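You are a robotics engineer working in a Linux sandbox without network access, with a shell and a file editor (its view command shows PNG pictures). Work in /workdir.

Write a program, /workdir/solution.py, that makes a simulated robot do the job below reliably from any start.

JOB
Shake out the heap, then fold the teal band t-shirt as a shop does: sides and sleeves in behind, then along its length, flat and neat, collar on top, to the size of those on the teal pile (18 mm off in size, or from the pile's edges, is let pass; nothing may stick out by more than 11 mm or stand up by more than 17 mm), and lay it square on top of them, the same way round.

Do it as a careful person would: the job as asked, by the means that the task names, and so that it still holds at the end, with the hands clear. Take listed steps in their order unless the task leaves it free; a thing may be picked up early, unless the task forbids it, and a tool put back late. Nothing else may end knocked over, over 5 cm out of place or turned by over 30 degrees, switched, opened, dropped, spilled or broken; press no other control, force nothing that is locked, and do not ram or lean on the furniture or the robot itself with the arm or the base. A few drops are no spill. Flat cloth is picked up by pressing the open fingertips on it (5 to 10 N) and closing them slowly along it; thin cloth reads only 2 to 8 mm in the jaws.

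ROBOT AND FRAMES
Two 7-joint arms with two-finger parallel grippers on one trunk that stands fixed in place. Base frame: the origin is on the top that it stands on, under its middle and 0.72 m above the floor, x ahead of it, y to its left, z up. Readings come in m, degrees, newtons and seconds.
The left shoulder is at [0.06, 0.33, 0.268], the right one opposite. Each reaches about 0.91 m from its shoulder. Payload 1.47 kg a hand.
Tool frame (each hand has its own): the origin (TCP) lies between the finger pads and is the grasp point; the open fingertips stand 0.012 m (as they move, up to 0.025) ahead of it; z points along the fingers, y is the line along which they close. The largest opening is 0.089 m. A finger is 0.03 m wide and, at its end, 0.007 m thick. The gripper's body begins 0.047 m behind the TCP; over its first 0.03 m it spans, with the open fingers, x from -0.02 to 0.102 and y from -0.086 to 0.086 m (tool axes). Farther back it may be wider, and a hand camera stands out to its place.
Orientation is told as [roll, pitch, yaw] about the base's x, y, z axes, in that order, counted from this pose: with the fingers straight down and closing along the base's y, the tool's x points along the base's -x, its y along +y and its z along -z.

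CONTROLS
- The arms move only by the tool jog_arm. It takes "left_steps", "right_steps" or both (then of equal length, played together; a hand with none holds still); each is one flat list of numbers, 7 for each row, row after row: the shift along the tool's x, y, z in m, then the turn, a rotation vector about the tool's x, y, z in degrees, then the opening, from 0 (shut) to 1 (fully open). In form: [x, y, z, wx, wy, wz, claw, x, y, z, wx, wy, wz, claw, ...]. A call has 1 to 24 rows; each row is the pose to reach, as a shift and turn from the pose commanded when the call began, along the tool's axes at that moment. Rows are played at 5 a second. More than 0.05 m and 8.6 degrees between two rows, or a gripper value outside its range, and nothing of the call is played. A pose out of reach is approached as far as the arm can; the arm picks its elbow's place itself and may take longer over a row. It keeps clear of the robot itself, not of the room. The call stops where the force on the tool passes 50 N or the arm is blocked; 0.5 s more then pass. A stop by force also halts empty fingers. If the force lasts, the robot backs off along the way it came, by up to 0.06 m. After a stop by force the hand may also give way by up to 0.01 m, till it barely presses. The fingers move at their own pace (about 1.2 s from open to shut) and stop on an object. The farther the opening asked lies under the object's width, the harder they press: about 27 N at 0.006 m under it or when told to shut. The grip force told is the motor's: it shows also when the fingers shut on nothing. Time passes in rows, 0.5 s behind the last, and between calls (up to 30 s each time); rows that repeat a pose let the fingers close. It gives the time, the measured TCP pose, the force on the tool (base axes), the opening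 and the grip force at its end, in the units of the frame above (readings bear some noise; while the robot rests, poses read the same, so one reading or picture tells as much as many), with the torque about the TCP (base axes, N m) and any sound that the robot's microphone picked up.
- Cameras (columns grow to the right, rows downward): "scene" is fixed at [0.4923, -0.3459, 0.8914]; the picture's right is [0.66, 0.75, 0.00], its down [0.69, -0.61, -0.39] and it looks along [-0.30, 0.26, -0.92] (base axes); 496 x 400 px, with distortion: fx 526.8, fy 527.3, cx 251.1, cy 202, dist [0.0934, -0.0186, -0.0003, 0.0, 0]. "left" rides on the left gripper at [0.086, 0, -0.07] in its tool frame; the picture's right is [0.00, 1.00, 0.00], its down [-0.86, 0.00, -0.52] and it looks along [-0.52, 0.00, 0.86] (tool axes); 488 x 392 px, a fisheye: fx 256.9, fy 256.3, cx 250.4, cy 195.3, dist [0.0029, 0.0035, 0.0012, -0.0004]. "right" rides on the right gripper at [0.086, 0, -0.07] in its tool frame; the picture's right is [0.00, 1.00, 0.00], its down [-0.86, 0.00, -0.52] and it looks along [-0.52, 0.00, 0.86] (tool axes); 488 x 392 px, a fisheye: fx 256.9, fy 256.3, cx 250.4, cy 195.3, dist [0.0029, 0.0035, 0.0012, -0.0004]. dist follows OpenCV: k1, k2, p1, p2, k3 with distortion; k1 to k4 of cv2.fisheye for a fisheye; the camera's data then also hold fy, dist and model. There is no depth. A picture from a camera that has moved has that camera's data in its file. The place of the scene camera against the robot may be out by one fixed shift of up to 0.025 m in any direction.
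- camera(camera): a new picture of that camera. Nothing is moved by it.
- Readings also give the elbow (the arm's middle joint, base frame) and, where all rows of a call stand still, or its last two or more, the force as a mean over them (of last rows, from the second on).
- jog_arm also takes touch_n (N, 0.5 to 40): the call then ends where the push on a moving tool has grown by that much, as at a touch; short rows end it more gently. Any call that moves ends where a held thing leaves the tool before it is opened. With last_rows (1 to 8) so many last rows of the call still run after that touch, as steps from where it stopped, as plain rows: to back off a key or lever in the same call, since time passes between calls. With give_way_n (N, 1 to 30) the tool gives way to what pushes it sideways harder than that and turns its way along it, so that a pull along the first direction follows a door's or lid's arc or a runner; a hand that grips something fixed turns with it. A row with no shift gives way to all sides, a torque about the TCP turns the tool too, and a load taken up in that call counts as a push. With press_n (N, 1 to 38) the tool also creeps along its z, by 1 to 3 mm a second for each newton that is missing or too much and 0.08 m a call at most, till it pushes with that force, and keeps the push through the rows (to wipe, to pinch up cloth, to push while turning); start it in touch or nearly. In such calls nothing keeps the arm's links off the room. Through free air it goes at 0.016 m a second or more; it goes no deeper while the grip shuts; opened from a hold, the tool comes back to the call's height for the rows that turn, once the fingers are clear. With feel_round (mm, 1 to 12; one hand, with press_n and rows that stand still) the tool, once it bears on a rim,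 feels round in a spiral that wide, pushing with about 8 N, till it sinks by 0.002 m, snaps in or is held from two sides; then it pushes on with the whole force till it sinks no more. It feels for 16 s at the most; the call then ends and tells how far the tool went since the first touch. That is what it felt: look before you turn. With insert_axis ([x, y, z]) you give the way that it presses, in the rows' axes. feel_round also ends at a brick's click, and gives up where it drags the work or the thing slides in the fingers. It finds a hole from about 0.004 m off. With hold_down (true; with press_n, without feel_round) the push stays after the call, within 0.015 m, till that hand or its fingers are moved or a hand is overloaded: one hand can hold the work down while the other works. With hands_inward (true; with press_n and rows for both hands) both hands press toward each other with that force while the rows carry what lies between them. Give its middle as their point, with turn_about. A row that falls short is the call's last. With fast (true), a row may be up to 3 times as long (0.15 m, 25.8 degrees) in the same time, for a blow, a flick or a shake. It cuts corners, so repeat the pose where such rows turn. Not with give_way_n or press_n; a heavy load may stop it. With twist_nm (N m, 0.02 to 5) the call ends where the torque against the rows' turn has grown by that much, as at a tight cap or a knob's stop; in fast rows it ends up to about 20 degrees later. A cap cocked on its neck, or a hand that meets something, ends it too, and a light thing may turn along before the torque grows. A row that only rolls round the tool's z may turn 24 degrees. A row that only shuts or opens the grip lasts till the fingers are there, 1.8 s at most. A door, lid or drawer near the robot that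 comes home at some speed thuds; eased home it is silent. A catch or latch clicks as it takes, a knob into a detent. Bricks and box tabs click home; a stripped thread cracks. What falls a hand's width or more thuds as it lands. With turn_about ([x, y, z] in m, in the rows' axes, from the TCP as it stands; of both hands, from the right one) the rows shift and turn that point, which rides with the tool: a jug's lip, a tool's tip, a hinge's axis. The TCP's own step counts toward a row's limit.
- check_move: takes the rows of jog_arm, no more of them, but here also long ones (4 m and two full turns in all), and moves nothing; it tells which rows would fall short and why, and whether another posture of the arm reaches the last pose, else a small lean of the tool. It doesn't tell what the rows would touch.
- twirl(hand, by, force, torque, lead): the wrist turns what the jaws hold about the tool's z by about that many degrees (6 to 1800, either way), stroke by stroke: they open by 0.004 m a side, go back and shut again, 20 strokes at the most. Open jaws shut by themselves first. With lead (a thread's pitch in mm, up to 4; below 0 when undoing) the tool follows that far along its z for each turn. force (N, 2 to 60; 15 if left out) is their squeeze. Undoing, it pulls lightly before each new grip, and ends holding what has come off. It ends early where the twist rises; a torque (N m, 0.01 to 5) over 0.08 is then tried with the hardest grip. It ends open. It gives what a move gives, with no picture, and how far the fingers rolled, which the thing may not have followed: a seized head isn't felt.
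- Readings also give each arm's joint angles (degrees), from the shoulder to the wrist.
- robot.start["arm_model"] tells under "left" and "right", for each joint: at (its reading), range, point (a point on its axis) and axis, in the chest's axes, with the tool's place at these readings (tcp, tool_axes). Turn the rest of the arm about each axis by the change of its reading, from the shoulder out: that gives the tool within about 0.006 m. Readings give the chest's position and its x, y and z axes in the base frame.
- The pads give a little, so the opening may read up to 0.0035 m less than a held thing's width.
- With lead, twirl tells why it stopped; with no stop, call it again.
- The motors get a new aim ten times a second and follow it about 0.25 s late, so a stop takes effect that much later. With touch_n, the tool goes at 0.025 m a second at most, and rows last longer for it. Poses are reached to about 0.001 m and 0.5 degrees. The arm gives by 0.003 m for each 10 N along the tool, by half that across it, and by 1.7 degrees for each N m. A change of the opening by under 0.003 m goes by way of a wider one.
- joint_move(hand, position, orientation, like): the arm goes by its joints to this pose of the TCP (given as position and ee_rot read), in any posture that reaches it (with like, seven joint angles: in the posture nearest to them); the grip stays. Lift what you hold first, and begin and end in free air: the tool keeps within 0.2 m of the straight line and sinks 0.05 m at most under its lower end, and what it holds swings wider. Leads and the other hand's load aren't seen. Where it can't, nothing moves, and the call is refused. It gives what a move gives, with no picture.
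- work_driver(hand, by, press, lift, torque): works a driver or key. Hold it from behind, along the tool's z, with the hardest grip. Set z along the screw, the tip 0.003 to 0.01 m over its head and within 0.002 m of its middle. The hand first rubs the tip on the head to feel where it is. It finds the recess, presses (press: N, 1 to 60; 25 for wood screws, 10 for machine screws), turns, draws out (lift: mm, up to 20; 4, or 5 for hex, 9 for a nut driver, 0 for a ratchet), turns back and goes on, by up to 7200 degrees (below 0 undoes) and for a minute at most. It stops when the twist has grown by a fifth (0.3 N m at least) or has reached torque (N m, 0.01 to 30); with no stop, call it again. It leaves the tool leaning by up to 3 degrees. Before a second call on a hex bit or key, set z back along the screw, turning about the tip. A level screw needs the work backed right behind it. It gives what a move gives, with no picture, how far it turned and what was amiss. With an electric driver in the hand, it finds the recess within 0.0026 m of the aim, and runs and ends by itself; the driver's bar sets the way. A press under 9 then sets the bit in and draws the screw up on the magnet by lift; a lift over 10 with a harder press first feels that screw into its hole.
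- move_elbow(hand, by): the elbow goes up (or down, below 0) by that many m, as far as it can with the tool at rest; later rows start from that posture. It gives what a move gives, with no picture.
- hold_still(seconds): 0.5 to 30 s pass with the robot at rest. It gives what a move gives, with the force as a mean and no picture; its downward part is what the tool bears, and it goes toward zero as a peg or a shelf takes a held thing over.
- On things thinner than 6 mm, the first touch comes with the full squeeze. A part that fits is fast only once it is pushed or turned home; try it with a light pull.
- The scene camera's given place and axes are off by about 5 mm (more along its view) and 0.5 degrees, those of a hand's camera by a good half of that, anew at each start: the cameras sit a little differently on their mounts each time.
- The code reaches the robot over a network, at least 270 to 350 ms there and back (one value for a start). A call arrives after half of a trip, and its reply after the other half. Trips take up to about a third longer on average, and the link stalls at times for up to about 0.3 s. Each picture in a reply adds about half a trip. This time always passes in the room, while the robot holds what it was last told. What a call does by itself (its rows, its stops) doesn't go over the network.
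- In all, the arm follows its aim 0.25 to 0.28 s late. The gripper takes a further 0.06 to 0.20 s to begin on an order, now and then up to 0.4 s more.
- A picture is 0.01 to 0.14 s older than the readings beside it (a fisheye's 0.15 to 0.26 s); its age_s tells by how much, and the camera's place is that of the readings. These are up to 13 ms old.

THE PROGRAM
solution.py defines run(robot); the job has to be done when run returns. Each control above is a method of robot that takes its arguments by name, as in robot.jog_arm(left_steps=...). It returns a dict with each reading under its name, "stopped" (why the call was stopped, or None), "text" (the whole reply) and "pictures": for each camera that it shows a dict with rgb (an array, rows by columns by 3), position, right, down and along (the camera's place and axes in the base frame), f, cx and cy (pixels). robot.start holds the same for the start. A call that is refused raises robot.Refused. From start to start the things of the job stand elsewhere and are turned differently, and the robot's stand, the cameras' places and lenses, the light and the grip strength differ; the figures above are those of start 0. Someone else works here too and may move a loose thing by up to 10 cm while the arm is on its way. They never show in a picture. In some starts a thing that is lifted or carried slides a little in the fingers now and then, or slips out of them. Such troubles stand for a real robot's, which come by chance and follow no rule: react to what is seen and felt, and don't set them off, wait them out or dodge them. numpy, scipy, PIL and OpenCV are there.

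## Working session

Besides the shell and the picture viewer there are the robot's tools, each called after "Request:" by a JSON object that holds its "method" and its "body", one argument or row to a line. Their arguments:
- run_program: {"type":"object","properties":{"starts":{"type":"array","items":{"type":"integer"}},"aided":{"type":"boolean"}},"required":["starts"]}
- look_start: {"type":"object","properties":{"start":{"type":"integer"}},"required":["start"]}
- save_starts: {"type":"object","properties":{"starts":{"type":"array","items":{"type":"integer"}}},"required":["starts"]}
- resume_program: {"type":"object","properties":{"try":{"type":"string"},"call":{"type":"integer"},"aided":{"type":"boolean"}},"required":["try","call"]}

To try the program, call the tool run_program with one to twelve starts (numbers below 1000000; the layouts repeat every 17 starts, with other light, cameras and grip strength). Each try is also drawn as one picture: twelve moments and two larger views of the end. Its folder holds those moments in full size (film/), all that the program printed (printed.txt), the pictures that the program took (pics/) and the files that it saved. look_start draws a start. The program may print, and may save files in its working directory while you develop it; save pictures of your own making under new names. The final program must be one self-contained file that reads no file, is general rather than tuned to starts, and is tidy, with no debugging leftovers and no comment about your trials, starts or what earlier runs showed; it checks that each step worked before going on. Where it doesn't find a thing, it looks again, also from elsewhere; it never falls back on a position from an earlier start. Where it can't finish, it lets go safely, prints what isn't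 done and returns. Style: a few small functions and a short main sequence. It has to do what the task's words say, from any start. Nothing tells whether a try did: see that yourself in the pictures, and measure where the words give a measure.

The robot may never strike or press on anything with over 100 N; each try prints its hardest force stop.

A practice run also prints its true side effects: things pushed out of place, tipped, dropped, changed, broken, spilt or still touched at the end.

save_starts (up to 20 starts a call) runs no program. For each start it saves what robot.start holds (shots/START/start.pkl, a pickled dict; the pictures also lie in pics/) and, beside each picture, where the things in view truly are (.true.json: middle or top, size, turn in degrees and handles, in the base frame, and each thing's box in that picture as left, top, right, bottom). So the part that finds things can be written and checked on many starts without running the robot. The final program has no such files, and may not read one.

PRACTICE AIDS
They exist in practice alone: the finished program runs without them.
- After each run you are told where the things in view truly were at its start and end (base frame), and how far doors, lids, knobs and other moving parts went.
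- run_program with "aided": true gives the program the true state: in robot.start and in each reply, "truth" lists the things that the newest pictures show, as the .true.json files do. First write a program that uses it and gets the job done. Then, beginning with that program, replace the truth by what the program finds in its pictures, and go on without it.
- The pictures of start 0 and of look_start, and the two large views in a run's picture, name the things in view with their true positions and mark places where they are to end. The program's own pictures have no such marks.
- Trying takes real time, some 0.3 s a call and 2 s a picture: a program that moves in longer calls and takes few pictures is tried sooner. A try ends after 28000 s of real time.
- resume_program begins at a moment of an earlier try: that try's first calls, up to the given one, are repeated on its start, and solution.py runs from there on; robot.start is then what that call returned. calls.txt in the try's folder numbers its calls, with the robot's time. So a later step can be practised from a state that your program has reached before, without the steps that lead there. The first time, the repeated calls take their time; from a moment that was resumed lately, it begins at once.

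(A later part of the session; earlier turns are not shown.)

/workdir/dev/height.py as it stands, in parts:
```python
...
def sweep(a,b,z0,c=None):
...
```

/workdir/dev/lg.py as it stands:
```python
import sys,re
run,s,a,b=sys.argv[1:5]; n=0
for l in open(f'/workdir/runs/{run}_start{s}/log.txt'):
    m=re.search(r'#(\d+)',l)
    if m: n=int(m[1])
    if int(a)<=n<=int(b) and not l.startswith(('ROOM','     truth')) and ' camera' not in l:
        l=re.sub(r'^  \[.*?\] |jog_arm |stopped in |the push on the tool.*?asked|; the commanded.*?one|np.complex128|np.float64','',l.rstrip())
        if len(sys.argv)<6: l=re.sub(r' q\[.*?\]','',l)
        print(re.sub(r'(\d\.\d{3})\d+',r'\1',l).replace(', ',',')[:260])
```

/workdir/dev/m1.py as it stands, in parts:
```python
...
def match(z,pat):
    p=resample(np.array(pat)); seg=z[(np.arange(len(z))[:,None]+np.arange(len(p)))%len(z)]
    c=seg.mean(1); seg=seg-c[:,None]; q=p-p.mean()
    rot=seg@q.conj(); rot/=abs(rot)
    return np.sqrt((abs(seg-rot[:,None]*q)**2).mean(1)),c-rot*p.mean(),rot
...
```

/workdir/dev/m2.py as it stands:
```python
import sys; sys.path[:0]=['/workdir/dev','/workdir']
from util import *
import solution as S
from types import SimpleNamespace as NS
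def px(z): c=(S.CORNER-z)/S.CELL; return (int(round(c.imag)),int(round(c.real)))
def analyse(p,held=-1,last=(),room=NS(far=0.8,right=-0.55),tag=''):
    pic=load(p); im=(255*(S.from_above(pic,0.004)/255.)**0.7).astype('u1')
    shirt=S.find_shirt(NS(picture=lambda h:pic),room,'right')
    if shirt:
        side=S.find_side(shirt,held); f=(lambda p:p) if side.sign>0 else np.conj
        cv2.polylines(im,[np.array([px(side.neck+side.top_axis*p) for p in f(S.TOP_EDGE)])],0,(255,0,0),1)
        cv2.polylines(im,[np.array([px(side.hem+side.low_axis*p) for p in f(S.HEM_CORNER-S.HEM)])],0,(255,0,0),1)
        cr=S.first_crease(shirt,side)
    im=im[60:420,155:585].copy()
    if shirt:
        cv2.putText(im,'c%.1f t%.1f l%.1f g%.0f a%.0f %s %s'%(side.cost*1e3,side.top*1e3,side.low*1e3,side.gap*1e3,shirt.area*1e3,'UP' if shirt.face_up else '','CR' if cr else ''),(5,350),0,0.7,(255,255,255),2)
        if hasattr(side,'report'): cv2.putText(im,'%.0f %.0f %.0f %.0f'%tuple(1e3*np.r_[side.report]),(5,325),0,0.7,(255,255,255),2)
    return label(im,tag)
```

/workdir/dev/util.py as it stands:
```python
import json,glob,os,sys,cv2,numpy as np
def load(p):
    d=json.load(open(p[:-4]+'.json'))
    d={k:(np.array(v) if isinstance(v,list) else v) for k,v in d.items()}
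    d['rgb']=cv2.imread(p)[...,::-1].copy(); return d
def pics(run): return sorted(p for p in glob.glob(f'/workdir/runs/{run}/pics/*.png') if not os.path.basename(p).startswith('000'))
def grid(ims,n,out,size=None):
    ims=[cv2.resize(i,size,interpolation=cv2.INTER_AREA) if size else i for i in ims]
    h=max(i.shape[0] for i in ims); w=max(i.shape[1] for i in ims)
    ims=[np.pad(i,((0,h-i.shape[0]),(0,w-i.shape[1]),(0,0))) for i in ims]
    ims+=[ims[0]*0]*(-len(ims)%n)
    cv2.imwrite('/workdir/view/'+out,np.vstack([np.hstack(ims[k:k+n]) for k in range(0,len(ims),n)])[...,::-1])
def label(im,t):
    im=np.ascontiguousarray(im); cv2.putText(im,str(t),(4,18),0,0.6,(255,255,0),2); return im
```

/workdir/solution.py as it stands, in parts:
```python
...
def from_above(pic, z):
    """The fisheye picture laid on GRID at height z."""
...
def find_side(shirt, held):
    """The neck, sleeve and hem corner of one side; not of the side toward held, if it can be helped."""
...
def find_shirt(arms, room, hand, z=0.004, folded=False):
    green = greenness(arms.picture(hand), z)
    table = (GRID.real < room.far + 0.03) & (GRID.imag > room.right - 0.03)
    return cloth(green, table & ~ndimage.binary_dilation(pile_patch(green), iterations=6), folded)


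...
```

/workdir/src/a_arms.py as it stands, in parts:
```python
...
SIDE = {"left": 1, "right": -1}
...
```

View /workdir/view/a.png

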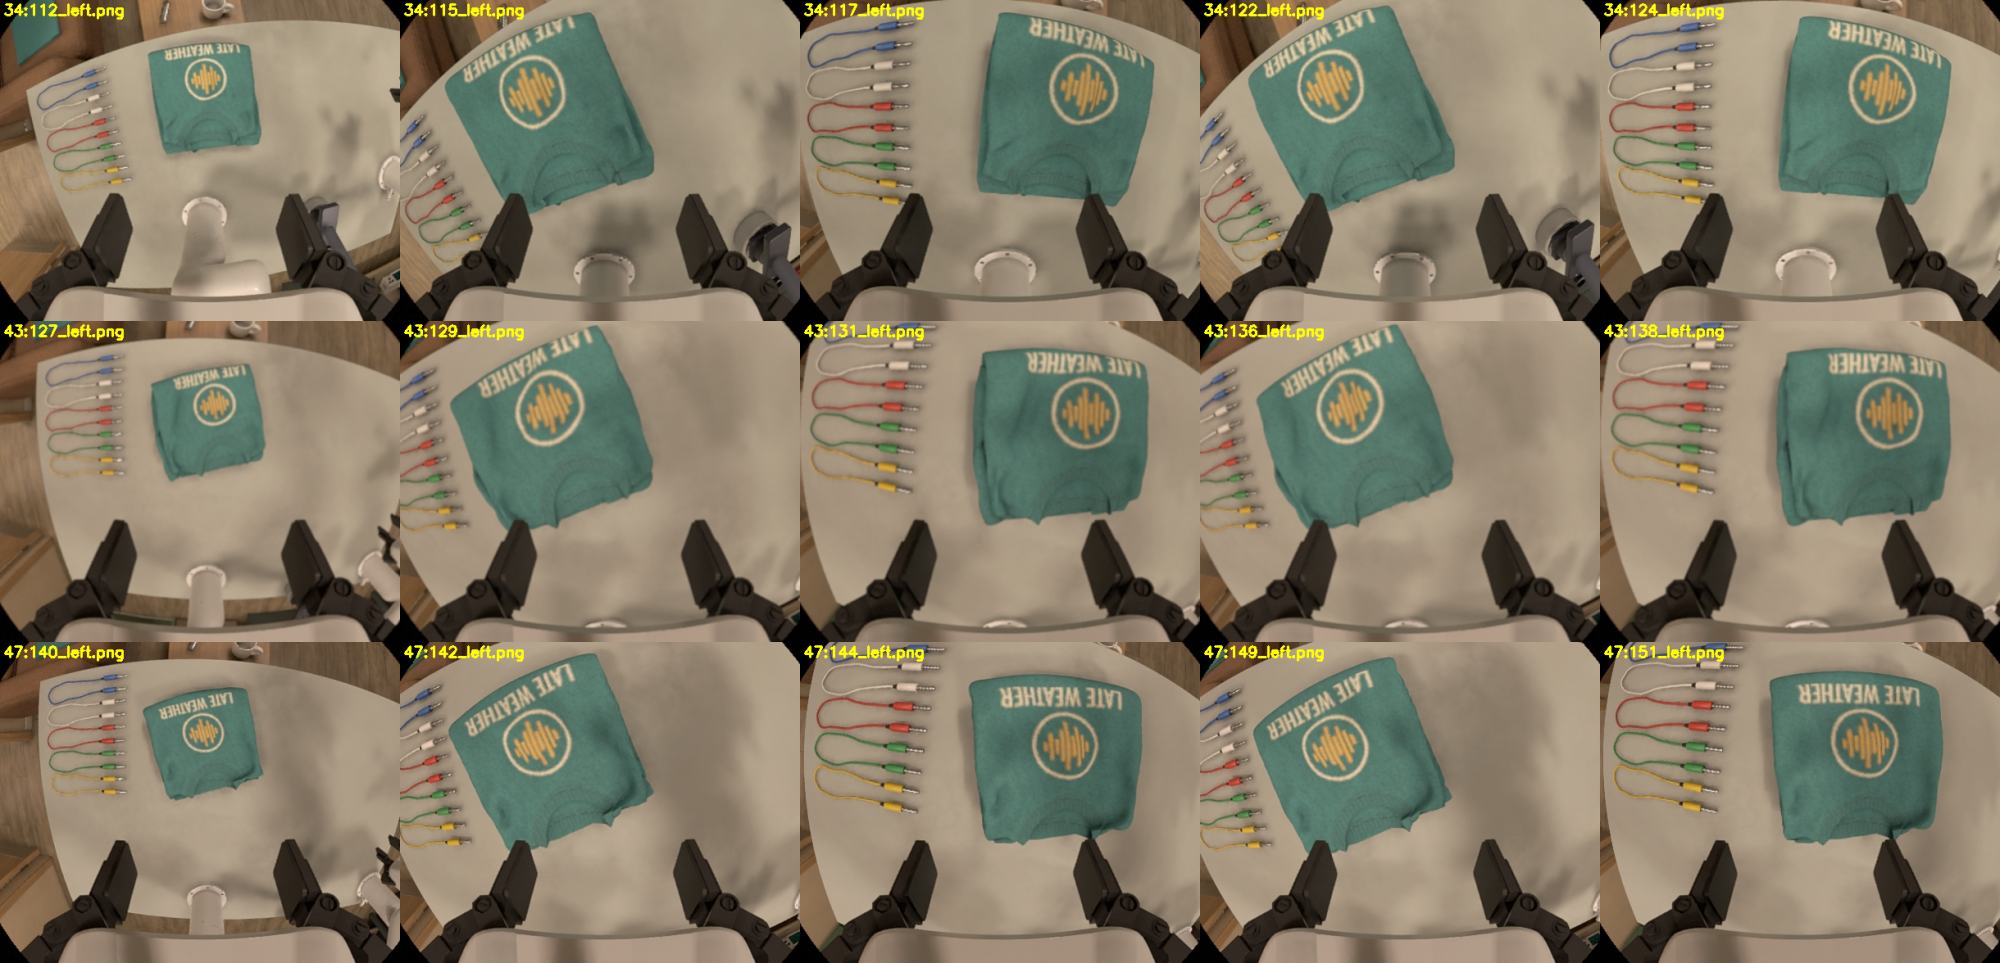

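View /workdir/runs/022_start43/film.png

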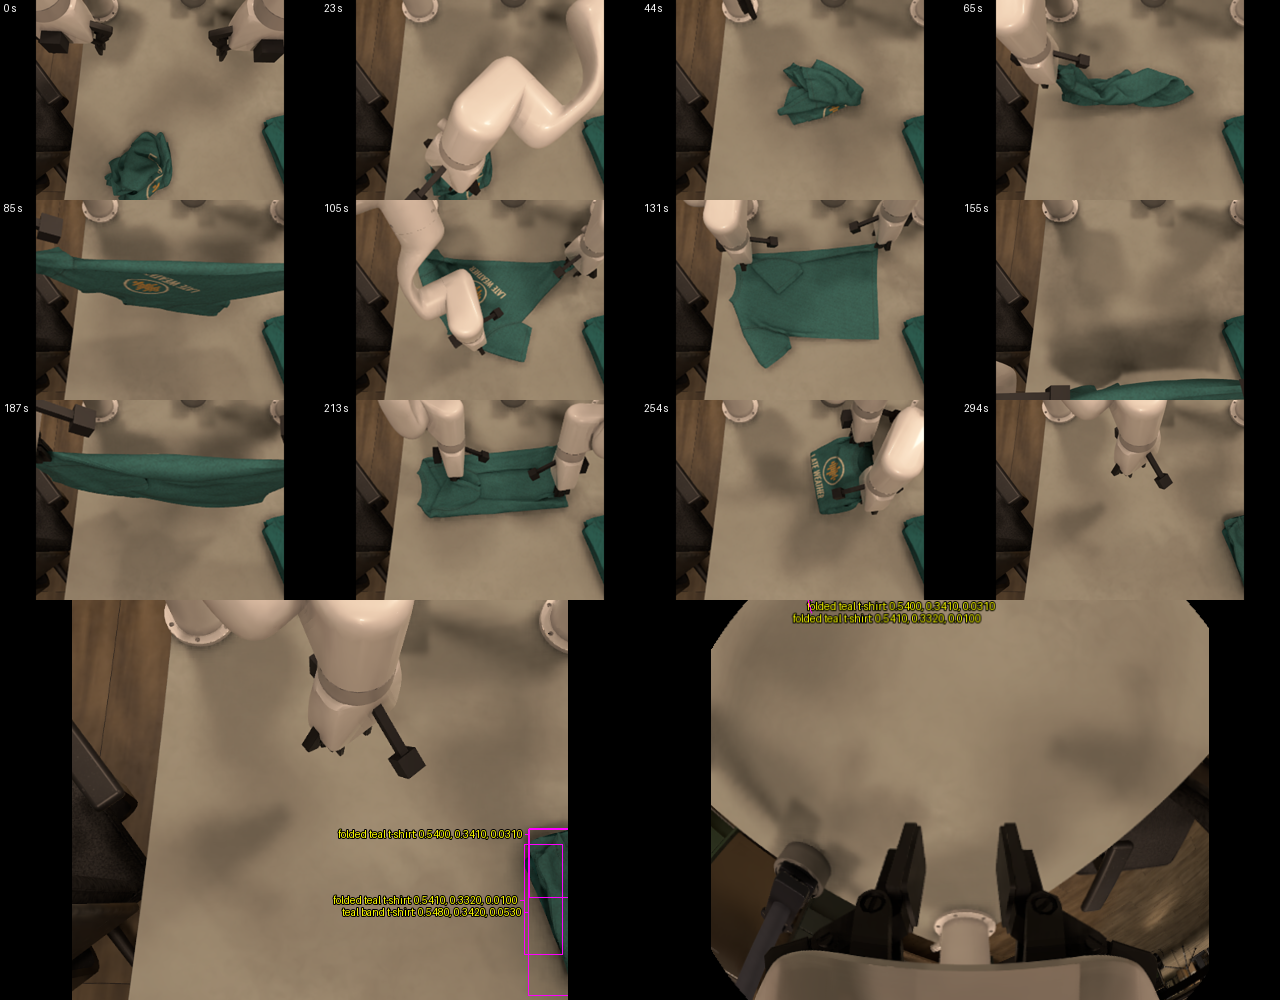

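```bash
cd /workdir; cat > /tmp/h2.py <<'E'
import sys; sys.path[:0]=['/workdir/dev','/workdir']
from height import *
ims=[]
for s,c in ((34,.375+.27j),(43,.54+.34j),(47,.54+.35j)):
    ps=pics(f'022_start{s}')
    for a,b in (ps[-4:-2],ps[-2:]):
        i,col=sweep(load(a),load(b),0.041,c); ims+=[label(i,s),col]
grid(ims,4,'a.png',(400,400))
E
python /tmp/h2.py
```

```text
(no output)
```

View /workdir/view/a.png

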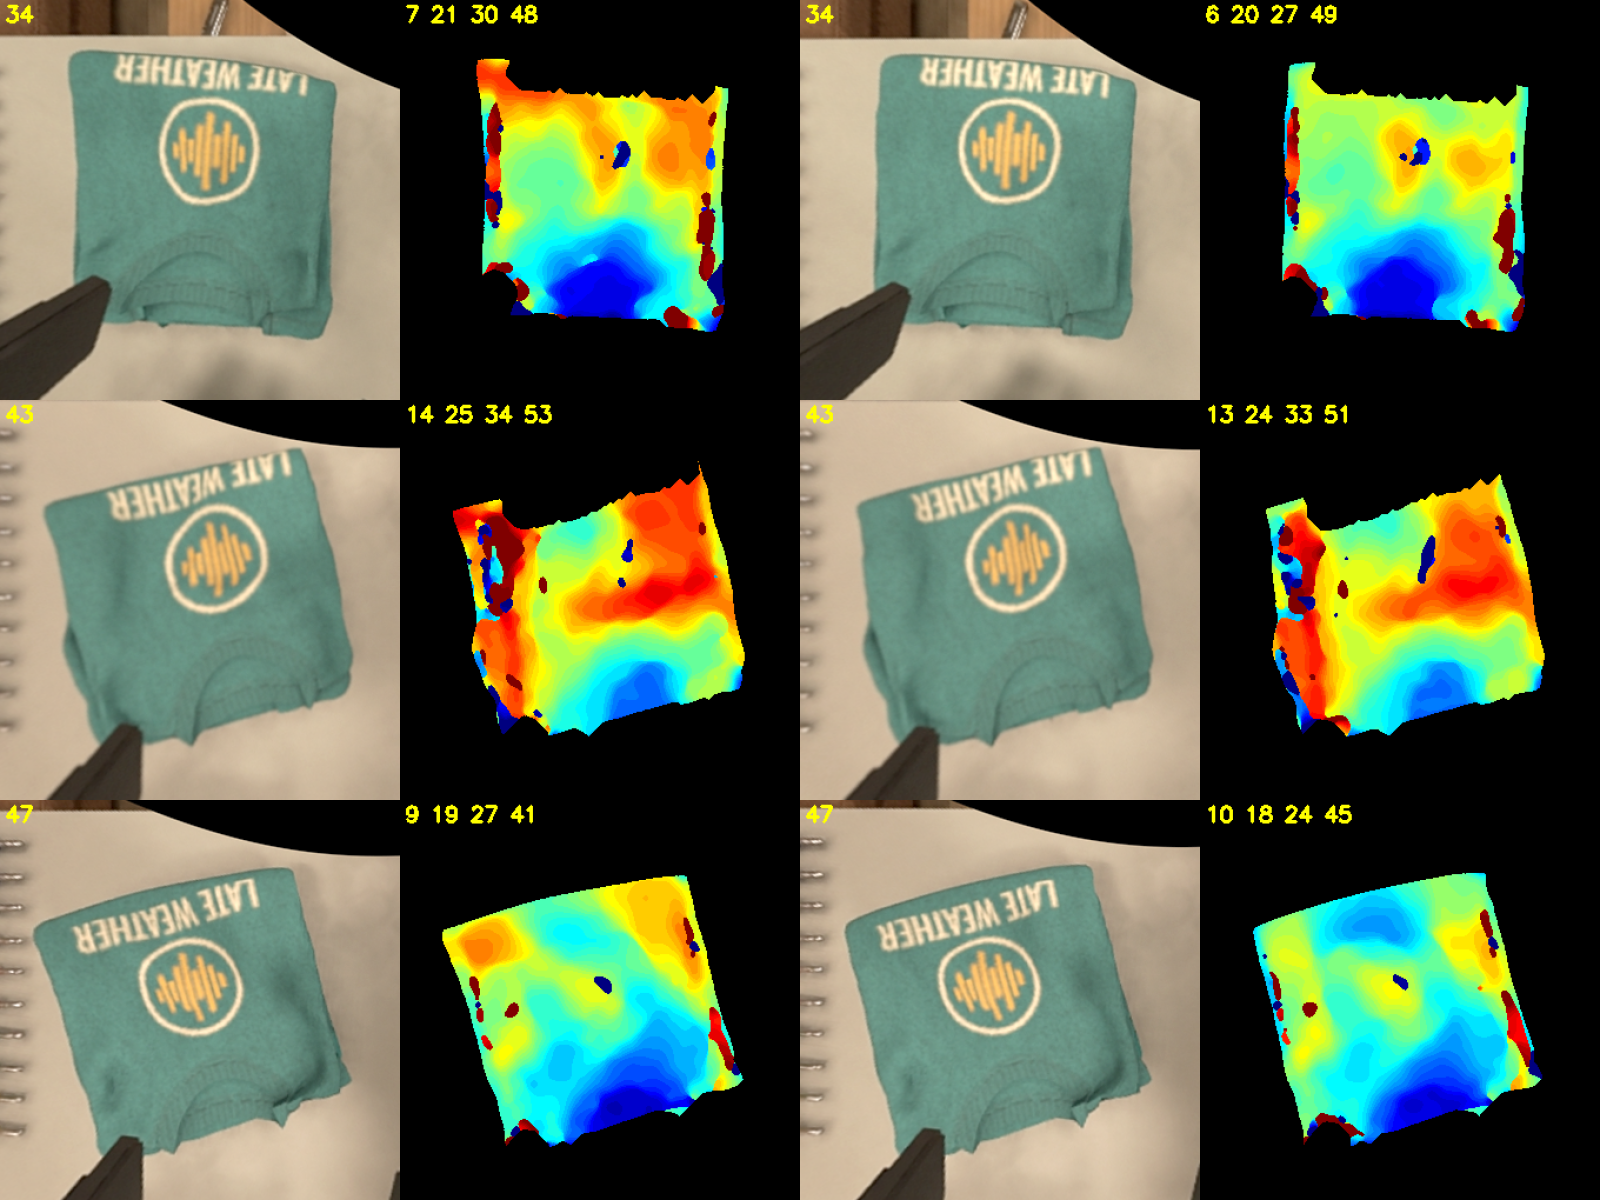

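```bash
cd /workdir; python dev/lg.py 022 38 10 17 | grep -v SEEN; python dev/lg.py 022 38 47 62 q| grep -v SEEN; echo; python dev/lg.py 022 40 24 33| grep -v SEEN; echo; python dev/lg.py 022 49 50 64| grep -v SEEN; echo; python dev/lg.py 022 45 18 27| grep -v SEEN
```

```text
t=17.2 #10 2   L [0.298,0.328,0.421] F[0.0,-0.7,0.6] w88.8 R [0.364,-0.262,0.503] F[0.2,0.2,0.1] w89.2
t=22.5 #12 15   L [0.391,-0.286,0.272] F[-0.8,-1.2,0.4] w43.9 R [0.293,-0.498,0.422] F[-0.8,0.1,0.0] w89.2
t=27.1 #13 6   L [0.392,-0.288,0.084] F[0.0,0.4,1.4] w1.2
t=29.9 #14 10   L [0.375,-0.197,0.460] F[-0.4,0.2,-1.5] w1.2 R [0.293,-0.498,0.422] F[0.0,0.3,-0.5] w89.2
t=31.7 #15 4 {'fast': True} row 3 (left hand): the held thing left the tool L [0.377,-0.193,0.476] F[-0.6,3.5,11.6] w0.2
SETBACK row 3 (left hand): the held thing left the tool
t=33.9 #16 2   L [0.373,-0.185,0.489] F[-1.1,-0.2,1.5] w35.8 R [0.286,-0.493,0.461] F[-0.2,0.6,-0.2] w35.7
t=38.1 #17 13   L [0.290,0.327,0.424] F[0.2,-0.7,0.7] w88.6 R [0.364,-0.267,0.501] F[0.0,0.2,-0.3] w88.8
TURN
t=127.7 #48 13   R [0.476,-0.147,0.036] F[0.3,-0.4,-0.2] w39.7 q[-12,20,35,131,-21,34,16]
t=134.0 #49 3 {'press_n': 7}  R [0.477,-0.146,0.027] F[-0.8,0.3,6.7] w4.7 q[-12,22,34,131,-22,33,17]
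t=138.8 #50 16   L [0.293,0.329,0.422] F[-0.4,-0.9,1.0] w88.8 q[-6,-53,3,128,3,94,-4] R [0.369,-0.205,0.677] F[0.6,-0.4,-0.9] w4.1 q[-3,-17,13,60,9,109,-74]
t=142.4 #51 4 {'fast': True}  R [0.373,-0.205,0.683] F[-0.7,0.8,-0.8] w4.1 q[-3,-14,14,56,9,111,-73]
t=148.3 #52 21   R [0.382,-0.413,0.199] F[0.0,0.2,-0.2] w4.1 q[-11,-25,-4,146,-2,59,-103]
t=151.1 #53 9   L [0.349,-0.025,0.361] F[0.2,-0.5,-0.5] w88.8 q[11,-18,34,114,12,68,-10]
t=155.3 #55 14   L [0.421,-0.099,0.036] F[0.1,0.1,0.0] w40.1 q[22,37,32,105,-27,46,-34]
t=161.6 #56 3 {'press_n': 7}  L [0.422,-0.101,0.028] F[-1.2,-0.3,8.1] w6.8 q[22,38,31,105,-27,45,-34]
t=164.9 #57 12   L [0.448,-0.020,0.455] F[0.7,-0.5,0.1] w5.9 q[16,18,37,59,-11,104,-41] R [0.450,-0.379,0.458] F[-0.5,-0.9,0.6] w4.1 q[-9,-11,1,90,0,101,-98]
t=168.7 #58 14 {'touch_n': 2.5} row 8 (right hand): the held thing left the tool L [0.448,0.045,0.455] F[0.9,-0.7,-0.2] w5.2 q[6,6,34,74,-4,100,-51] R [0.449,-0.446,0.459] F[-0.5,0.2,-0.1] w0.2 q[-12,-8,-4,87,-1,101,-106]
SETBACK row 8 (right hand): the held thing left the tool
t=170.7 #59 2   R [0.449,-0.444,0.497] F[0.1,0.3,-0.1] w36.2 q[-12,-4,-4,76,0,108,-106]
t=174.9 #60 17   R [0.294,-0.495,0.423] F[-0.5,0.3,0.7] w88.8 q[-41,-45,3,126,3,86,-3]
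t=176.6 #61 24   L [0.446,0.047,0.538] F[-0.6,-0.1,-1.5] w5.8 q[28,30,31,20,-20,130,-48] left hand out of reach,approached as far as the arm can: row 3 (row 3: the arm is stretched; short by 0.016 m and 0.0 degrees)
SETBACK the left hand fell short
t=179.0 #62 2   L [0.445,0.047,0.539] F[-0.2,-0.2,-0.1] w35.3 q[28,29,31,21,-20,130,-48] R [0.285,-0.490,0.462] F[0.6,0.4,0.5] w36.0 q[-40,-44,2,118,2,92,-3] left hand out of reach,approached as far as the arm can: row 2 (row 2: the arm is stretched; short by 

t=69.2 #24 21   R [0.378,-0.288,0.200] F[0.4,-0.6,-0.3] w5.2
t=71.2 #25 6   L [0.345,0.093,0.365] F[-0.4,0.5,0.7] w88.9
t=76.0 #27 16   L [0.401,-0.016,0.037] F[0.5,-1.1,0.6] w40.1
t=82.2 #28 3 {'press_n': 7}  L [0.403,-0.017,0.030] F[-1.0,1.8,7.6] w2.8
t=85.5 #29 12   L [0.449,0.083,0.458] F[-0.3,-0.6,-1.1] w2.8 R [0.448,-0.239,0.460] F[0.1,-0.5,0.6] w5.2
t=89.7 #30 14 {'touch_n': 2.5} row 9 (right hand): the force on the tool changed by as much as was asked; the commanded pose now lies on the row's line,as far along as the tool got L [0.449,0.154,0.458] F[-0.2,0.2,0.0] w1.5 R [0.447,-0.310,0.459] F[-0.8,-0.2,-
t=90.8 #31 1   L [0.448,0.142,0.458] F[-0.3,-0.8,0.5] w0.1 R [0.449,-0.300,0.460] F[1.5,0.1,-0.6] w5.2
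SETBACK a hand holds no cloth
t=92.7 #32 2   L [0.448,0.143,0.498] F[0.1,0.2,-0.2] w35.8
t=96.0 #33 12   L [0.293,0.329,0.424] F[-0.5,-0.4,0.3] w88.2

TURN
t=145.8 #51 16   R [0.645,0.002,0.035] F[-0.1,-0.4,-0.2] w40.3
t=152.1 #52 3 {'press_n': 7}  R [0.646,0.003,0.027] F[-0.2,-0.4,5.4] w4.3
t=156.7 #53 18   L [0.296,0.331,0.421] F[0.1,-0.9,-0.5] w88.5 R [0.372,-0.108,0.677] F[-0.7,0.7,-1.1] w4.2
t=159.4 #54 4 {'fast': True}  R [0.375,-0.108,0.681] F[-0.4,0.1,-0.6] w4.2
t=165.3 #55 21   R [0.381,-0.311,0.198] F[0.7,-0.4,0.0] w4.2
t=168.2 #56 6   L [0.347,0.076,0.361] F[0.5,0.0,-0.2] w88.5
t=171.9 #58 11   L [0.377,-0.011,0.035] F[-0.2,-1.0,1.4] w39.9
t=178.2 #59 3 {'press_n': 7}  L [0.378,-0.012,0.029] F[-1.8,-0.4,7.6] w3.9
t=182.2 #60 12   L [0.449,0.069,0.459] F[0.8,-1.0,0.2] w3.7 R [0.452,-0.270,0.457] F[-0.2,0.4,-0.5] w4.2
t=185.9 #61 13 {'touch_n': 2.5} row 7 (right hand): the force on the tool changed by as much as was asked; the commanded pose now lies on the row's line,as far along as the tool got L [0.449,0.13,0.458] F[0.4,-0.1,-1.0] w3.7 R [0.451,-0.332,0.456] F[0.2,1.0,0.
t=187.0 #62 1   L [0.450,0.121,0.459] F[0.8,-0.4,-0.8] w3.7 R [0.449,-0.318,0.460] F[0.2,-0.5,0.5] w0.0
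SETBACK a hand holds no cloth
t=188.9 #63 2   R [0.45,-0.317,0.499] F[-0.4,0.4,0.0] w36.0
t=193.3 #64 17   R [0.295,-0.497,0.424] F[-0.4,-0.2,0.0] w88.9

t=45.6 #18 13   L [0.295,0.329,0.423] F[1.2,0.6,0.7] w88.8 R [0.363,-0.175,0.504] F[0.4,1.1,-0.3] w88.9
t=50.5 #20 17   R [0.451,-0.204,0.036] F[-1.2,1.0,1.1] w40.1
t=53.1 #21 3 {'press_n': 7}  R [0.453,-0.204,0.032] F[0.2,-1.0,8.2] w7.2
t=57.2 #22 16   L [0.295,0.329,0.423] F[-0.2,0.7,0.3] w88.8 R [0.371,-0.118,0.679] F[0.2,0.8,-2.2] w5.9
t=60.0 #23 4 {'fast': True}  R [0.371,-0.119,0.682] F[0.8,0.4,-0.5] w5.9
t=65.0 #24 21   R [0.379,-0.324,0.199] F[-0.2,-0.3,-0.3] w5.4
t=67.5 #25 7   L [0.346,0.057,0.363] F[-0.2,-0.6,0.6] w88.8
SETBACK the shirt hangs too short
t=70.4 #27 2   L [0.338,0.065,0.402] F[-0.5,0.7,0.4] w36.4
```

View /workdir/runs/022_start38/film.png

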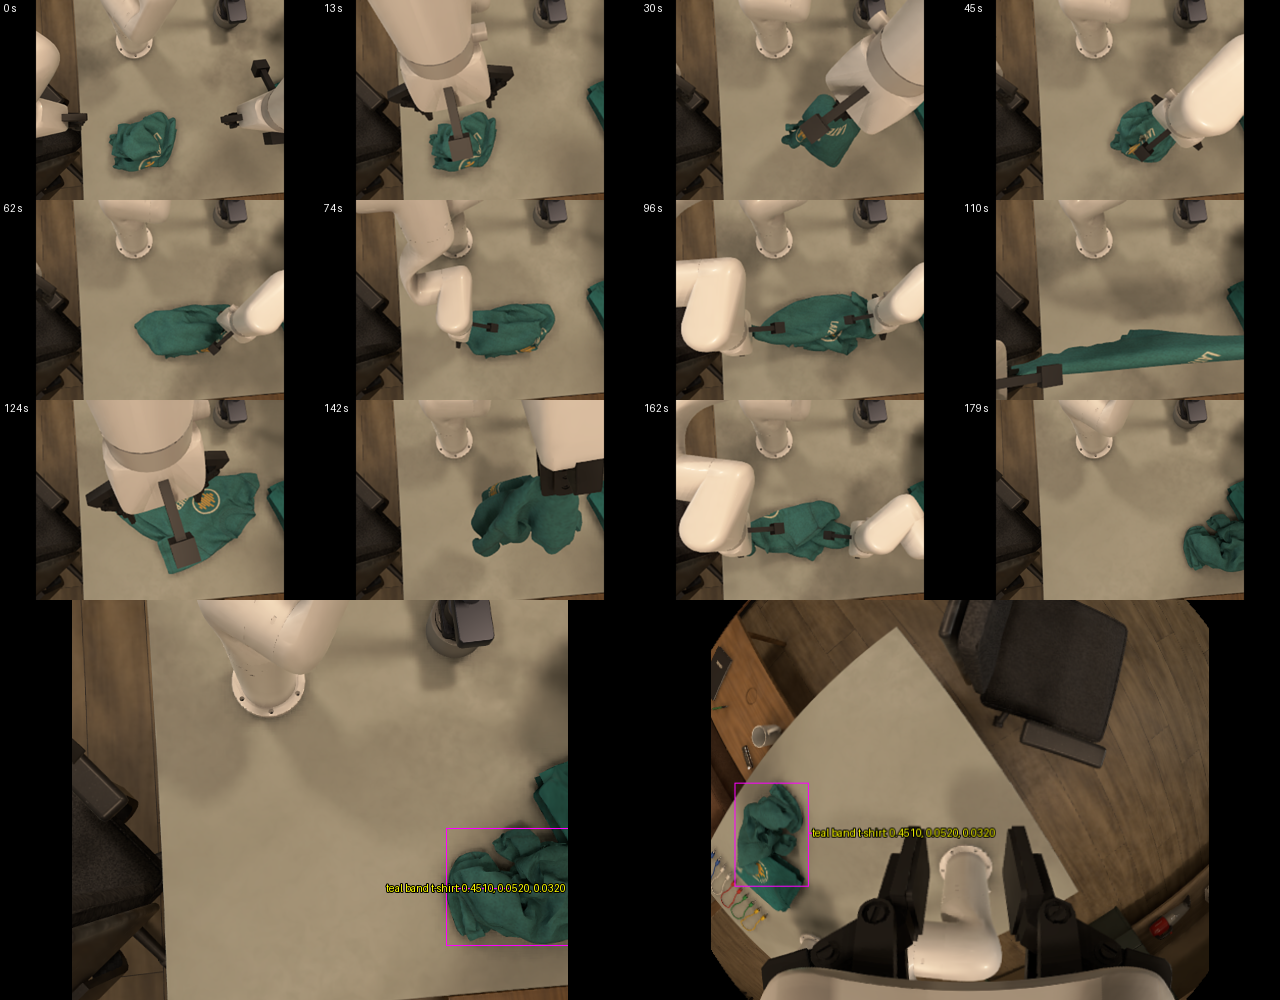

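```bash
cd /workdir; cat > dev/spans.py <<'E'
import sys,re,glob,numpy as np
for d in sorted(glob.glob(f'/workdir/runs/{sys.argv[1]}_start*')):
    L=open(d+'/log.txt').read().split('\n'); act=''; pos={}; out=[]
    for i,l in enumerate(L):
        if re.match('(SHAKE|SIDE|CORNERS|TURN|WIDE)',l): act=l.split()[0]
        old=dict(pos)
        for h,p,f,w in re.findall(r'([LR]) (\[.*?\]) F(\[.*?\]) w([\d.]+)',l): pos[h]=(np.array(eval(p)),eval(f),float(w))
        if 'press_n' in l and 'R' in pos and 'L' in pos: pin=abs(complex(*(pos['L'][0]-pos['R'][0])[:2]))
        if 'touch_n' in l:
            nxt=next((re.search(r'area ([\d.]+)',x)[1] for x in L[i:] if x.startswith('SEEN')),'')
            out.append('%s %.2f>%.3f F%.1f w%.1f/%.1f>%.1f/%.1f a%s'%(act[:4],pin,np.linalg.norm(pos['L'][0]-pos['R'][0]),(pos['R'][1][1]-pos['L'][1][1])/2,old['L'][2],old['R'][2],pos['L'][2],pos['R'][2],nxt))
    print(d.split('start')[1],' | '.join(out))
E
python dev/spans.py 022; ls /workdir/runs/022_start34/pics/052*; grep -m3 truth runs/022_start34/log.txt | cut -c1-400; cat runs/022_start34/pics/052_right.json
```

```text
34 SHAK 0.39>0.564 F2.1 w2.6/3.8>2.6/3.8 a0.115 | SIDE 0.40>0.448 F2.2 w3.7/3.5>3.7/3.5 a0.143 | SIDE 0.42>0.447 F2.9 w3.7/4.1>3.7/4.1 a0.141
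35 SHAK 0.35>0.524 F2.1 w3.2/3.6>3.2/3.6 a0.136 | CORN 0.34>0.418 F2.4 w2.4/3.7>2.4/3.7 a0.173 | TURN 0.27>0.419 F2.6 w3.8/3.4>3.4/3.4 a0.092 | CORN 0.29>0.330 F2.2 w4.9/3.6>4.9/3.6 a0.147 | SIDE 0.38>0.420 F2.5 w4.4/4.4>4.4/4.4 a
36 SHAK 0.36>0.470 F2.8 w3.4/4.5>3.4/4.5 a0.093 | CORN 0.36>0.433 F2.4 w3.7/2.7>3.7/2.7 a0.166 | SIDE 0.43>0.512 F3.2 w3.5/2.4>3.5/2.4 a0.110 | CORN 0.37>0.427 F2.8 w3.5/3.8>3.5/3.8 a0.161 | SIDE 0.42>0.504 F2.4 w4.1/3.0>4.1/3.0 a0.114 | CORN 0.37>0.423 F2.6 w3.7/4.1>3.4/4.1 a
38 SHAK 0.38>0.513 F2.1 w5.2/2.4>4.6/2.4 a0.103 | TURN 0.31>0.492 F0.4 w5.9/4.1>5.2/0.2 a
39 SHAK 0.31>0.499 F2.5 w3.7/3.2>3.7/3.2 a0.073 | CORN 0.28>0.362 F1.8 w6.5/4.2>6.5/4.2 a0.157 | TURN 0.29>0.504 F2.1 w3.0/3.5>3.0/3.5 a0.097 | SIDE 0.42>0.463 F2.0 w1.8/3.6>1.8/3.6 a0.150 | SIDE 0.41>0.445 F2.6 w4.6/4.2>4.6/4.2 a
40 SHAK 0.27>0.465 F-0.2 w2.8/5.2>1.5/5.2 a0.051 | SHAK 0.34>0.467 F2.5 w4.7/4.4>4.7/4.4 a0.094 | TURN 0.29>0.504 F2.5 w4.3/3.5>4.3/3.5 a
43 SHAK 0.38>0.536 F2.5 w4.4/4.7>4.4/4.7 a0.112 | SIDE 0.40>0.449 F2.0 w3.0/4.8>3.0/4.8 a0.147 | SIDE 0.41>0.442 F2.3 w3.6/3.6>3.6/3.6 a0.137 | SIDE 0.42>0.446 F1.9 w4.7/5.2>4.7/4.9 a0.135
45 SHAK 0.37>0.556 F2.2 w3.2/3.5>3.2/3.5 a0.101 | SIDE 0.33>0.359 F2.5 w4.6/4.4>4.6/4.4 a0.081 | CORN 0.47>0.534 F3.2 w5.0/4.3>5.0/4.3 a0.096 | SIDE 0.37>0.437 F2.3 w3.4/4.4>3.4/4.4 a
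47 SHAK 0.34>0.516 F2.5 w3.8/7.7>3.8/7.7 a0.079 | CORN 0.31>0.346 F2.8 w1.8/3.7>1.8/3.7 a0.147 | SIDE 0.40>0.432 F2.4 w4.7/3.5>4.7/3.5 a0.118 | SIDE 0.39>0.448 F2.5 w3.9/3.6>3.9/3.6 a0.137 | SIDE 0.43>0.453 F2.0 w2.6/2.9>2.6/2.9 a0.139
48 SHAK 0.33>0.504 F2.8 w3.0/6.9>3.0/6.9 a0.086 | CORN 0.37>0.419 F2.6 w4.0/3.5>4.0/3.5 a0.155 | SIDE 0.39>0.438 F1.8 w2.6/4.4>2.6/4.4 a0.140 | SIDE 0.36>0.439 F1.4 w4.4/3.9>3.3/3.9 a0.130 | SIDE 0.38>0.431 F2.8 w4.2/4.4>4.2/4.4 a0.127 | SIDE 0.39>0.445 F1.5 w5.0/3.4>5.0/3.4 a
49 SHAK 0.33>0.508 F2.3 w5.5/3.6>5.5/3.6 a0.132 | CORN 0.34>0.419 F3.2 w1.8/4.7>1.8/4.7 a0.170 | TURN 0.30>0.462 F0.6 w3.7/4.2>3.7/0.0 a0.049 | SHAK 0.36>0.509 F2.2 w3.9/2.8>3.9/2.8 a
50 SHAK 0.30>0.474 F2.9 w3.8/6.3>3.8/6.3 a0.059 | CORN 0.46>0.517 F2.5 w2.2/5.9>2.2/5.9 a0.062 | CORN 0.46>0.533 F2.0 w1.7/7.1>1.7/7.1 a0.064 | CORN 0.45>0.502 F2.2 w3.7/6.2>3.7/6.2 a0.061 | CORN 0.47>0.525 F2.6 w2.7/6.8>2.7/6.8 a0.062 | CORN 0.45>0.504 F2.5 w4.0/6.4>4.0/6.4 a
/workdir/runs/022_start34/pics/052_right.json
/workdir/runs/022_start34/pics/052_right.png
     truth {'centre': [0.406, -0.232, 0.035], 'corners': [[0.379, -0.332, 0.006], [0.509, -0.294, 0.007], [0.443, -0.146, 0.01], [0.297, -0.165, 0.004]], 'top_z': 0.128, 'own_corners': [[0.325, -0.228, 0.002], [0.401, -0.209, 0.001], [0.423, -0.33, 0.001], [0.344, -0.159, 0.003]], 'lies_open': 0.17, 'neck': [0.499, -0.283, 0.002]}
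     truth {'centre': [0.406, -0.232, 0.035], 'corners': [[0.379, -0.332, 0.006], [0.509, -0.294, 0.007], [0.443, -0.146, 0.01], [0.297, -0.165, 0.004]], 'top_z': 0.128, 'own_corners': [[0.325, -0.228, 0.002], [0.401, -0.209, 0.001], [0.423, -0.33, 0.001], [0.344, -0.159, 0.003]], 'lies_open': 0.17, 'neck': [0.499, -0.283, 0.002]}
     truth {'centre': [0.406, -0.232, 0.035], 'corners': [[0.379, -0.332, 0.006], [0.509, -0.294, 0.007], [0.443, -0.146, 0.01], [0.297, -0.165, 0.004]], 'top_z': 0.128, 'own_corners': [[0.325, -0.228, 0.002], [0.401, -0.209, 0.001], [0.423, -0.33, 0.001], [0.344, -0.159, 0.003]], 'lies_open': 0.17, 'neck': [0.499, -0.283, 0.002]}
{"position": [0.4219, -0.1527, 0.5908], "right": [0.4373, -0.8993, 0.0019], "down": [-0.859, -0.4171, 0.2968], "along": [-0.2661, -0.1314, -0.9549], "f": 256.9, "cx": 250.4, "cy": 195.3, "fy": 256.3, "dist": [0.0029, 0.0035, 0.0012, -0.0004], "model": "fisheye", "age_s": 0.165}
```

```bash
cd /workdir; cat > dev/data.py <<'E'
import sys,re,pickle; sys.path[:0]=['/workdir/dev','/workdir']
from util import *
from types import SimpleNamespace as NS
def states(*runs):
    out=[]
    for d in sorted(d for r in runs for d in glob.glob(f'/workdir/runs/{r}_start*')):
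        if not os.path.exists(d+'/log.txt'): continue
        L=open(d+'/log.txt').read().split('\n'); ps=pics(os.path.basename(d)); k=-1; truth=None; room=None
        for i,l in enumerate(L):
            if l.startswith('ROOM'):
                room=NS(far=float(re.search(r'far=(?:np.float64\()?([-\d.]+)',l)[1]),right=float(re.search(r'right=(?:np.float64\()?([-\d.]+)',l)[1]),middle=float(re.search(r'middle=(?:np.float64\()?([-\d.]+)',l)[1]))
            if ' camera ' in l: k+=1; truth=None
            if l.startswith('     truth'): truth=eval(l[10:])
            if l.startswith('SEEN'): out.append(NS(p=ps[k],tag=d.split('start')[1]+':'+os.path.basename(ps[k])[:3],room=room,truth=truth,act=L[i+1][:8]))
    return out
E
cat > dev/ev.py <<'E'
from data import *
import solution as S
C=lambda p:complex(*p[:2])
for st in states(*sys.argv[1:]):
    pic=load(st.p); sh=S.find_shirt(NS(picture=lambda h:pic),st.room,'right')
    if sh is None or sh.area<0.058: continue
    s=S.find_side(sh,-1); t=st.truth; n=C(t['neck']); hems=[C(p) for p in t['own_corners'][:2]]; sl=[C(p) for p in t['own_corners'][2:]]
    print(st.tag,'a%3.0f c%4.1f t%4.1f l%4.1f g%3.0f'%(sh.area*1e3,s.cost*1e3,s.top*1e3,s.low*1e3,s.gap*1e3),'neck err %3.0f hem err %3.0f'%(1e3*abs(s.neck+.015*s.top_axis-n),1e3*min(abs(s.hem-h) for h in hems)),st.act, 'hems %.3f slv %.3f'%(abs(hems[0]-hems[1]),abs(sl[0]-sl[1])))
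E
cd dev; python ev.py 022
```

```text
34:052 a115 c 8.5 t 3.0 l15.5 g 36 neck err   7 hem err  21 SIDE hems 0.288 slv 0.507
34:068 a143 c 7.2 t 4.1 l 1.5 g  4 neck err  15 hem err   2 SIDE hems 0.309 slv 0.224
34:083 a141 c 3.4 t 1.6 l 2.0 g  8 neck err  10 hem err   9 FOLD hems 0.220 slv 0.215
35:051 a136 c21.6 t 7.9 l 1.7 g109 neck err 185 hem err   3 CORNERS hems 0.356 slv 0.534
35:068 a173 c11.1 t 1.6 l 0.9 g  2 neck err   5 hem err   4 TURN hems 0.303 slv 0.457
35:095 a 92 c18.6 t 8.0 l11.0 g 79 neck err 303 hem err 317 CORNERS hems 0.311 slv 0.290
35:108 a147 c 9.5 t 7.1 l 4.2 g 24 neck err  71 hem err  28 SIDE hems 0.326 slv 0.304
36:052 a 93 c25.9 t15.3 l21.4 g  4 neck err 289 hem err 355 CORNERS hems 0.285 slv 0.512
36:069 a166 c11.5 t 4.2 l 2.6 g 15 neck err 136 hem err   5 SIDE hems 0.338 slv 0.441
36:084 a110 c20.3 t 6.5 l 4.2 g 51 neck err  64 hem err  18 CORNERS hems 0.207 slv 0.149
36:099 a161 c 9.9 t 4.6 l 2.2 g  2 neck err 123 hem err  18 SIDE hems 0.283 slv 0.427
36:113 a114 c17.9 t 6.2 l 4.8 g 37 neck err  78 hem err  31 CORNERS hems 0.189 slv 0.131
38:063 a103 c13.9 t 7.0 l10.8 g 30 neck err  11 hem err  45 TURN hems 0.221 slv 0.379
39:051 a 73 c27.6 t 7.0 l18.5 g 41 neck err 202 hem err 298 CORNERS hems 0.352 slv 0.519
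39:067 a157 c11.9 t 2.0 l 1.6 g 26 neck err   7 hem err   9 TURN hems 0.289 slv 0.446
39:094 a 97 c11.7 t 4.9 l20.2 g 23 neck err  14 hem err  23 SIDE hems 0.299 slv 0.374
39:107 a150 c 2.5 t 1.3 l 0.9 g  3 neck err  11 hem err  17 SIDE hems 0.308 slv 0.242
40:092 a 94 c11.6 t 3.1 l10.6 g 25 neck err  11 hem err  69 TURN hems 0.100 slv 0.263
43:051 a112 c 9.2 t 1.9 l23.1 g 31 neck err  10 hem err  33 SIDE hems 0.294 slv 0.516
43:067 a147 c 3.4 t 2.3 l 2.7 g  8 neck err  12 hem err   9 SIDE hems 0.299 slv 0.237
43:082 a137 c 2.8 t 1.8 l 1.7 g  7 neck err  12 hem err   9 SIDE hems 0.211 slv 0.201
43:097 a135 c 3.3 t 2.6 l 1.3 g  5 neck err  12 hem err  14 FOLD hems 0.205 slv 0.206
45:086 a101 c11.9 t 1.4 l10.1 g 74 neck err   2 hem err  18 SIDE hems 0.308 slv 0.513
45:099 a 81 c22.5 t 9.1 l18.4 g 11 neck err 179 hem err  39 CORNERS hems 0.308 slv 0.204
45:113 a 96 c13.9 t 1.9 l21.6 g 67 neck err   2 hem err  20 SIDE hems 0.287 slv 0.478
47:052 a 79 c20.8 t 7.2 l10.9 g 10 neck err 440 hem err 385 CORNERS hems 0.304 slv 0.274
47:068 a147 c11.0 t 7.5 l 1.9 g 23 neck err  46 hem err  23 SIDE hems 0.305 slv 0.408
47:083 a118 c 9.8 t 5.5 l 6.4 g 52 neck err   8 hem err  16 SIDE hems 0.161 slv 0.210
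47:097 a137 c 4.2 t 2.3 l 2.6 g  1 neck err   6 hem err   6 SIDE hems 0.200 slv 0.230
47:110 a139 c 3.5 t 1.5 l 2.3 g  8 neck err   6 hem err   6 FOLD hems 0.220 slv 0.220
48:051 a 86 c20.4 t 8.0 l16.7 g 13 neck err 451 hem err 366 CORNERS hems 0.261 slv 0.265
48:068 a155 c 7.5 t 2.3 l 6.1 g 47 neck err   4 hem err  15 SIDE hems 0.246 slv 0.459
48:084 a140 c10.8 t 6.1 l 1.9 g 40 neck err   9 hem err  67 SIDE hems 0.223 slv 0.204
48:099 a130 c 7.9 t 2.2 l 1.7 g 32 neck err  11 hem err  67 SIDE hems 0.208 slv 0.201
48:113 a127 c12.2 t 8.2 l 2.9 g 22 neck err  22 hem err  74 SIDE hems 0.193 slv 0.204
49:052 a132 c20.8 t 7.4 l 1.9 g115 neck err 173 hem err  11 CORNERS hems 0.343 slv 0.526
49:069 a170 c12.4 t 2.1 l 1.4 g 12 neck err   4 hem err  10 TURN hems 0.309 slv 0.439
50:052 a 59 c38.6 t16.7 l21.8 g 56 neck err 194 hem err 385 CORNERS hems 0.080 slv 0.452
50:068 a 62 c37.2 t14.9 l 6.9 g183 neck err  47 hem err  25 CORNERS hems 0.100 slv 0.450
50:083 a 64 c38.8 t17.3 l16.4 g 32 neck err 228 hem err 386 CORNERS hems 0.095 slv 0.455
50:097 a 61 c33.2 t10.6 l 7.8 g172 neck err  49 hem err  26 CORNERS hems 0.104 slv 0.463
50:110 a 62 c36.7 t14.6 l 7.9 g186 neck err  34 hem err  23 CORNERS hems 0.109 slv 0.448
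```

```bash
cd /workdir/dev; cat > ov.py <<'E'
from data import *
import solution as S
from m2 import px
C=lambda p:complex(*p[:2]); ims=[]
for st in states(sys.argv[1]):
    if st.tag not in sys.argv[2:]: continue
    im=cv2.resize(S.from_above(load(st.p),0.004),None,fx=2,fy=2,interpolation=cv2.INTER_CUBIC).astype('f4')
    m=cv2.GaussianBlur(im,(0,0),12); im=np.clip(m*1.25+(im-m)*2.0,0,255).astype('u1')
    for p,c in zip(st.truth['own_corners']+[st.truth['neck']],[(255,0,0)]*2+[(255,255,0)]*2+[(0,0,255)]): cv2.circle(im,tuple(2*np.array(px(C(p)))),5,c,-1)
    print(st.tag,st.truth)
    ims.append(label(im[140:740,380:1080],st.tag))
grid(ims,3,'a.png',(630,540))
E
python ov.py 022 48:068 48:084 48:099 48:113 43:082 35:068
```

```text
35:068 {'centre': [0.44, -0.091, 0.002], 'corners': [[0.544, -0.38, 0.002], [0.664, 0.016, -0.007], [0.226, 0.09, 0.03], [0.227, -0.293, 0.009]], 'top_z': 0.034, 'own_corners': [[0.544, -0.38, 0.002], [0.257, -0.283, 0.016], [0.231, 0.085, 0.014], [0.667, -0.052, -0.078]], 'lies_open': 0.94, 'neck': [0.503, 0.119, 0.002]}
43:082 {'centre': [0.352, -0.082, 0.004], 'corners': [[0.249, -0.304, 0.011], [0.598, -0.164, 0.002], [0.464, 0.194, 0.007], [0.189, 0.153, 0.01]], 'top_z': 0.022, 'own_corners': [[0.456, 0.191, 0.002], [0.248, 0.155, 0.007], [0.394, -0.212, 0.011], [0.591, -0.172, 0.004]], 'lies_open': 0.76, 'neck': [0.342, -0.303, 0.002]}
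48:068 {'centre': [0.424, -0.104, 0.007], 'corners': [[0.537, -0.29, 0.005], [0.5, 0.146, 0.002], [0.249, 0.11, 0.005], [0.239, -0.314, 0.012]], 'top_z': 0.04, 'own_corners': [[0.487, 0.149, 0.007], [0.246, 0.099, 0.005], [0.26, -0.305, 0.014], [0.673, -0.104, 0.001]], 'lies_open': 0.84, 'neck': [0.48, -0.297, 0.002]}
48:084 {'centre': [0.364, -0.117, 0.006], 'corners': [[0.26, -0.329, 0.009], [0.586, -0.196, 0.001], [0.524, 0.095, 0.01], [0.193, 0.134, 0.015]], 'top_z': 0.036, 'own_corners': [[0.238, 0.116, 0.004], [0.461, 0.109, 0.002], [0.586, -0.196, 0.001], [0.383, -0.215, 0.036]], 'lies_open': 0.77, 'neck': [0.352, -0.334, 0.003]}
48:099 {'centre': [0.348, -0.116, 0.007], 'corners': [[0.257, -0.339, 0.014], [0.578, -0.17, 0.002], [0.47, 0.125, 0.006], [0.184, 0.112, 0.012]], 'top_z': 0.031, 'own_corners': [[0.405, 0.131, 0.002], [0.198, 0.115, 0.005], [0.38, -0.238, 0.012], [0.572, -0.179, 0.005]], 'lies_open': 0.71, 'neck': [0.344, -0.332, 0.002]}
48:113 {'centre': [0.338, -0.114, 0.006], 'corners': [[0.27, -0.34, 0.013], [0.549, -0.187, 0.005], [0.454, 0.127, 0.002], [0.179, 0.114, 0.009]], 'top_z': 0.034, 'own_corners': [[0.186, 0.121, 0.014], [0.379, 0.132, 0.002], [0.562, -0.168, 0.001], [0.368, -0.23, 0.015]], 'lies_open': 0.69, 'neck': [0.356, -0.338, 0.005]}
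```

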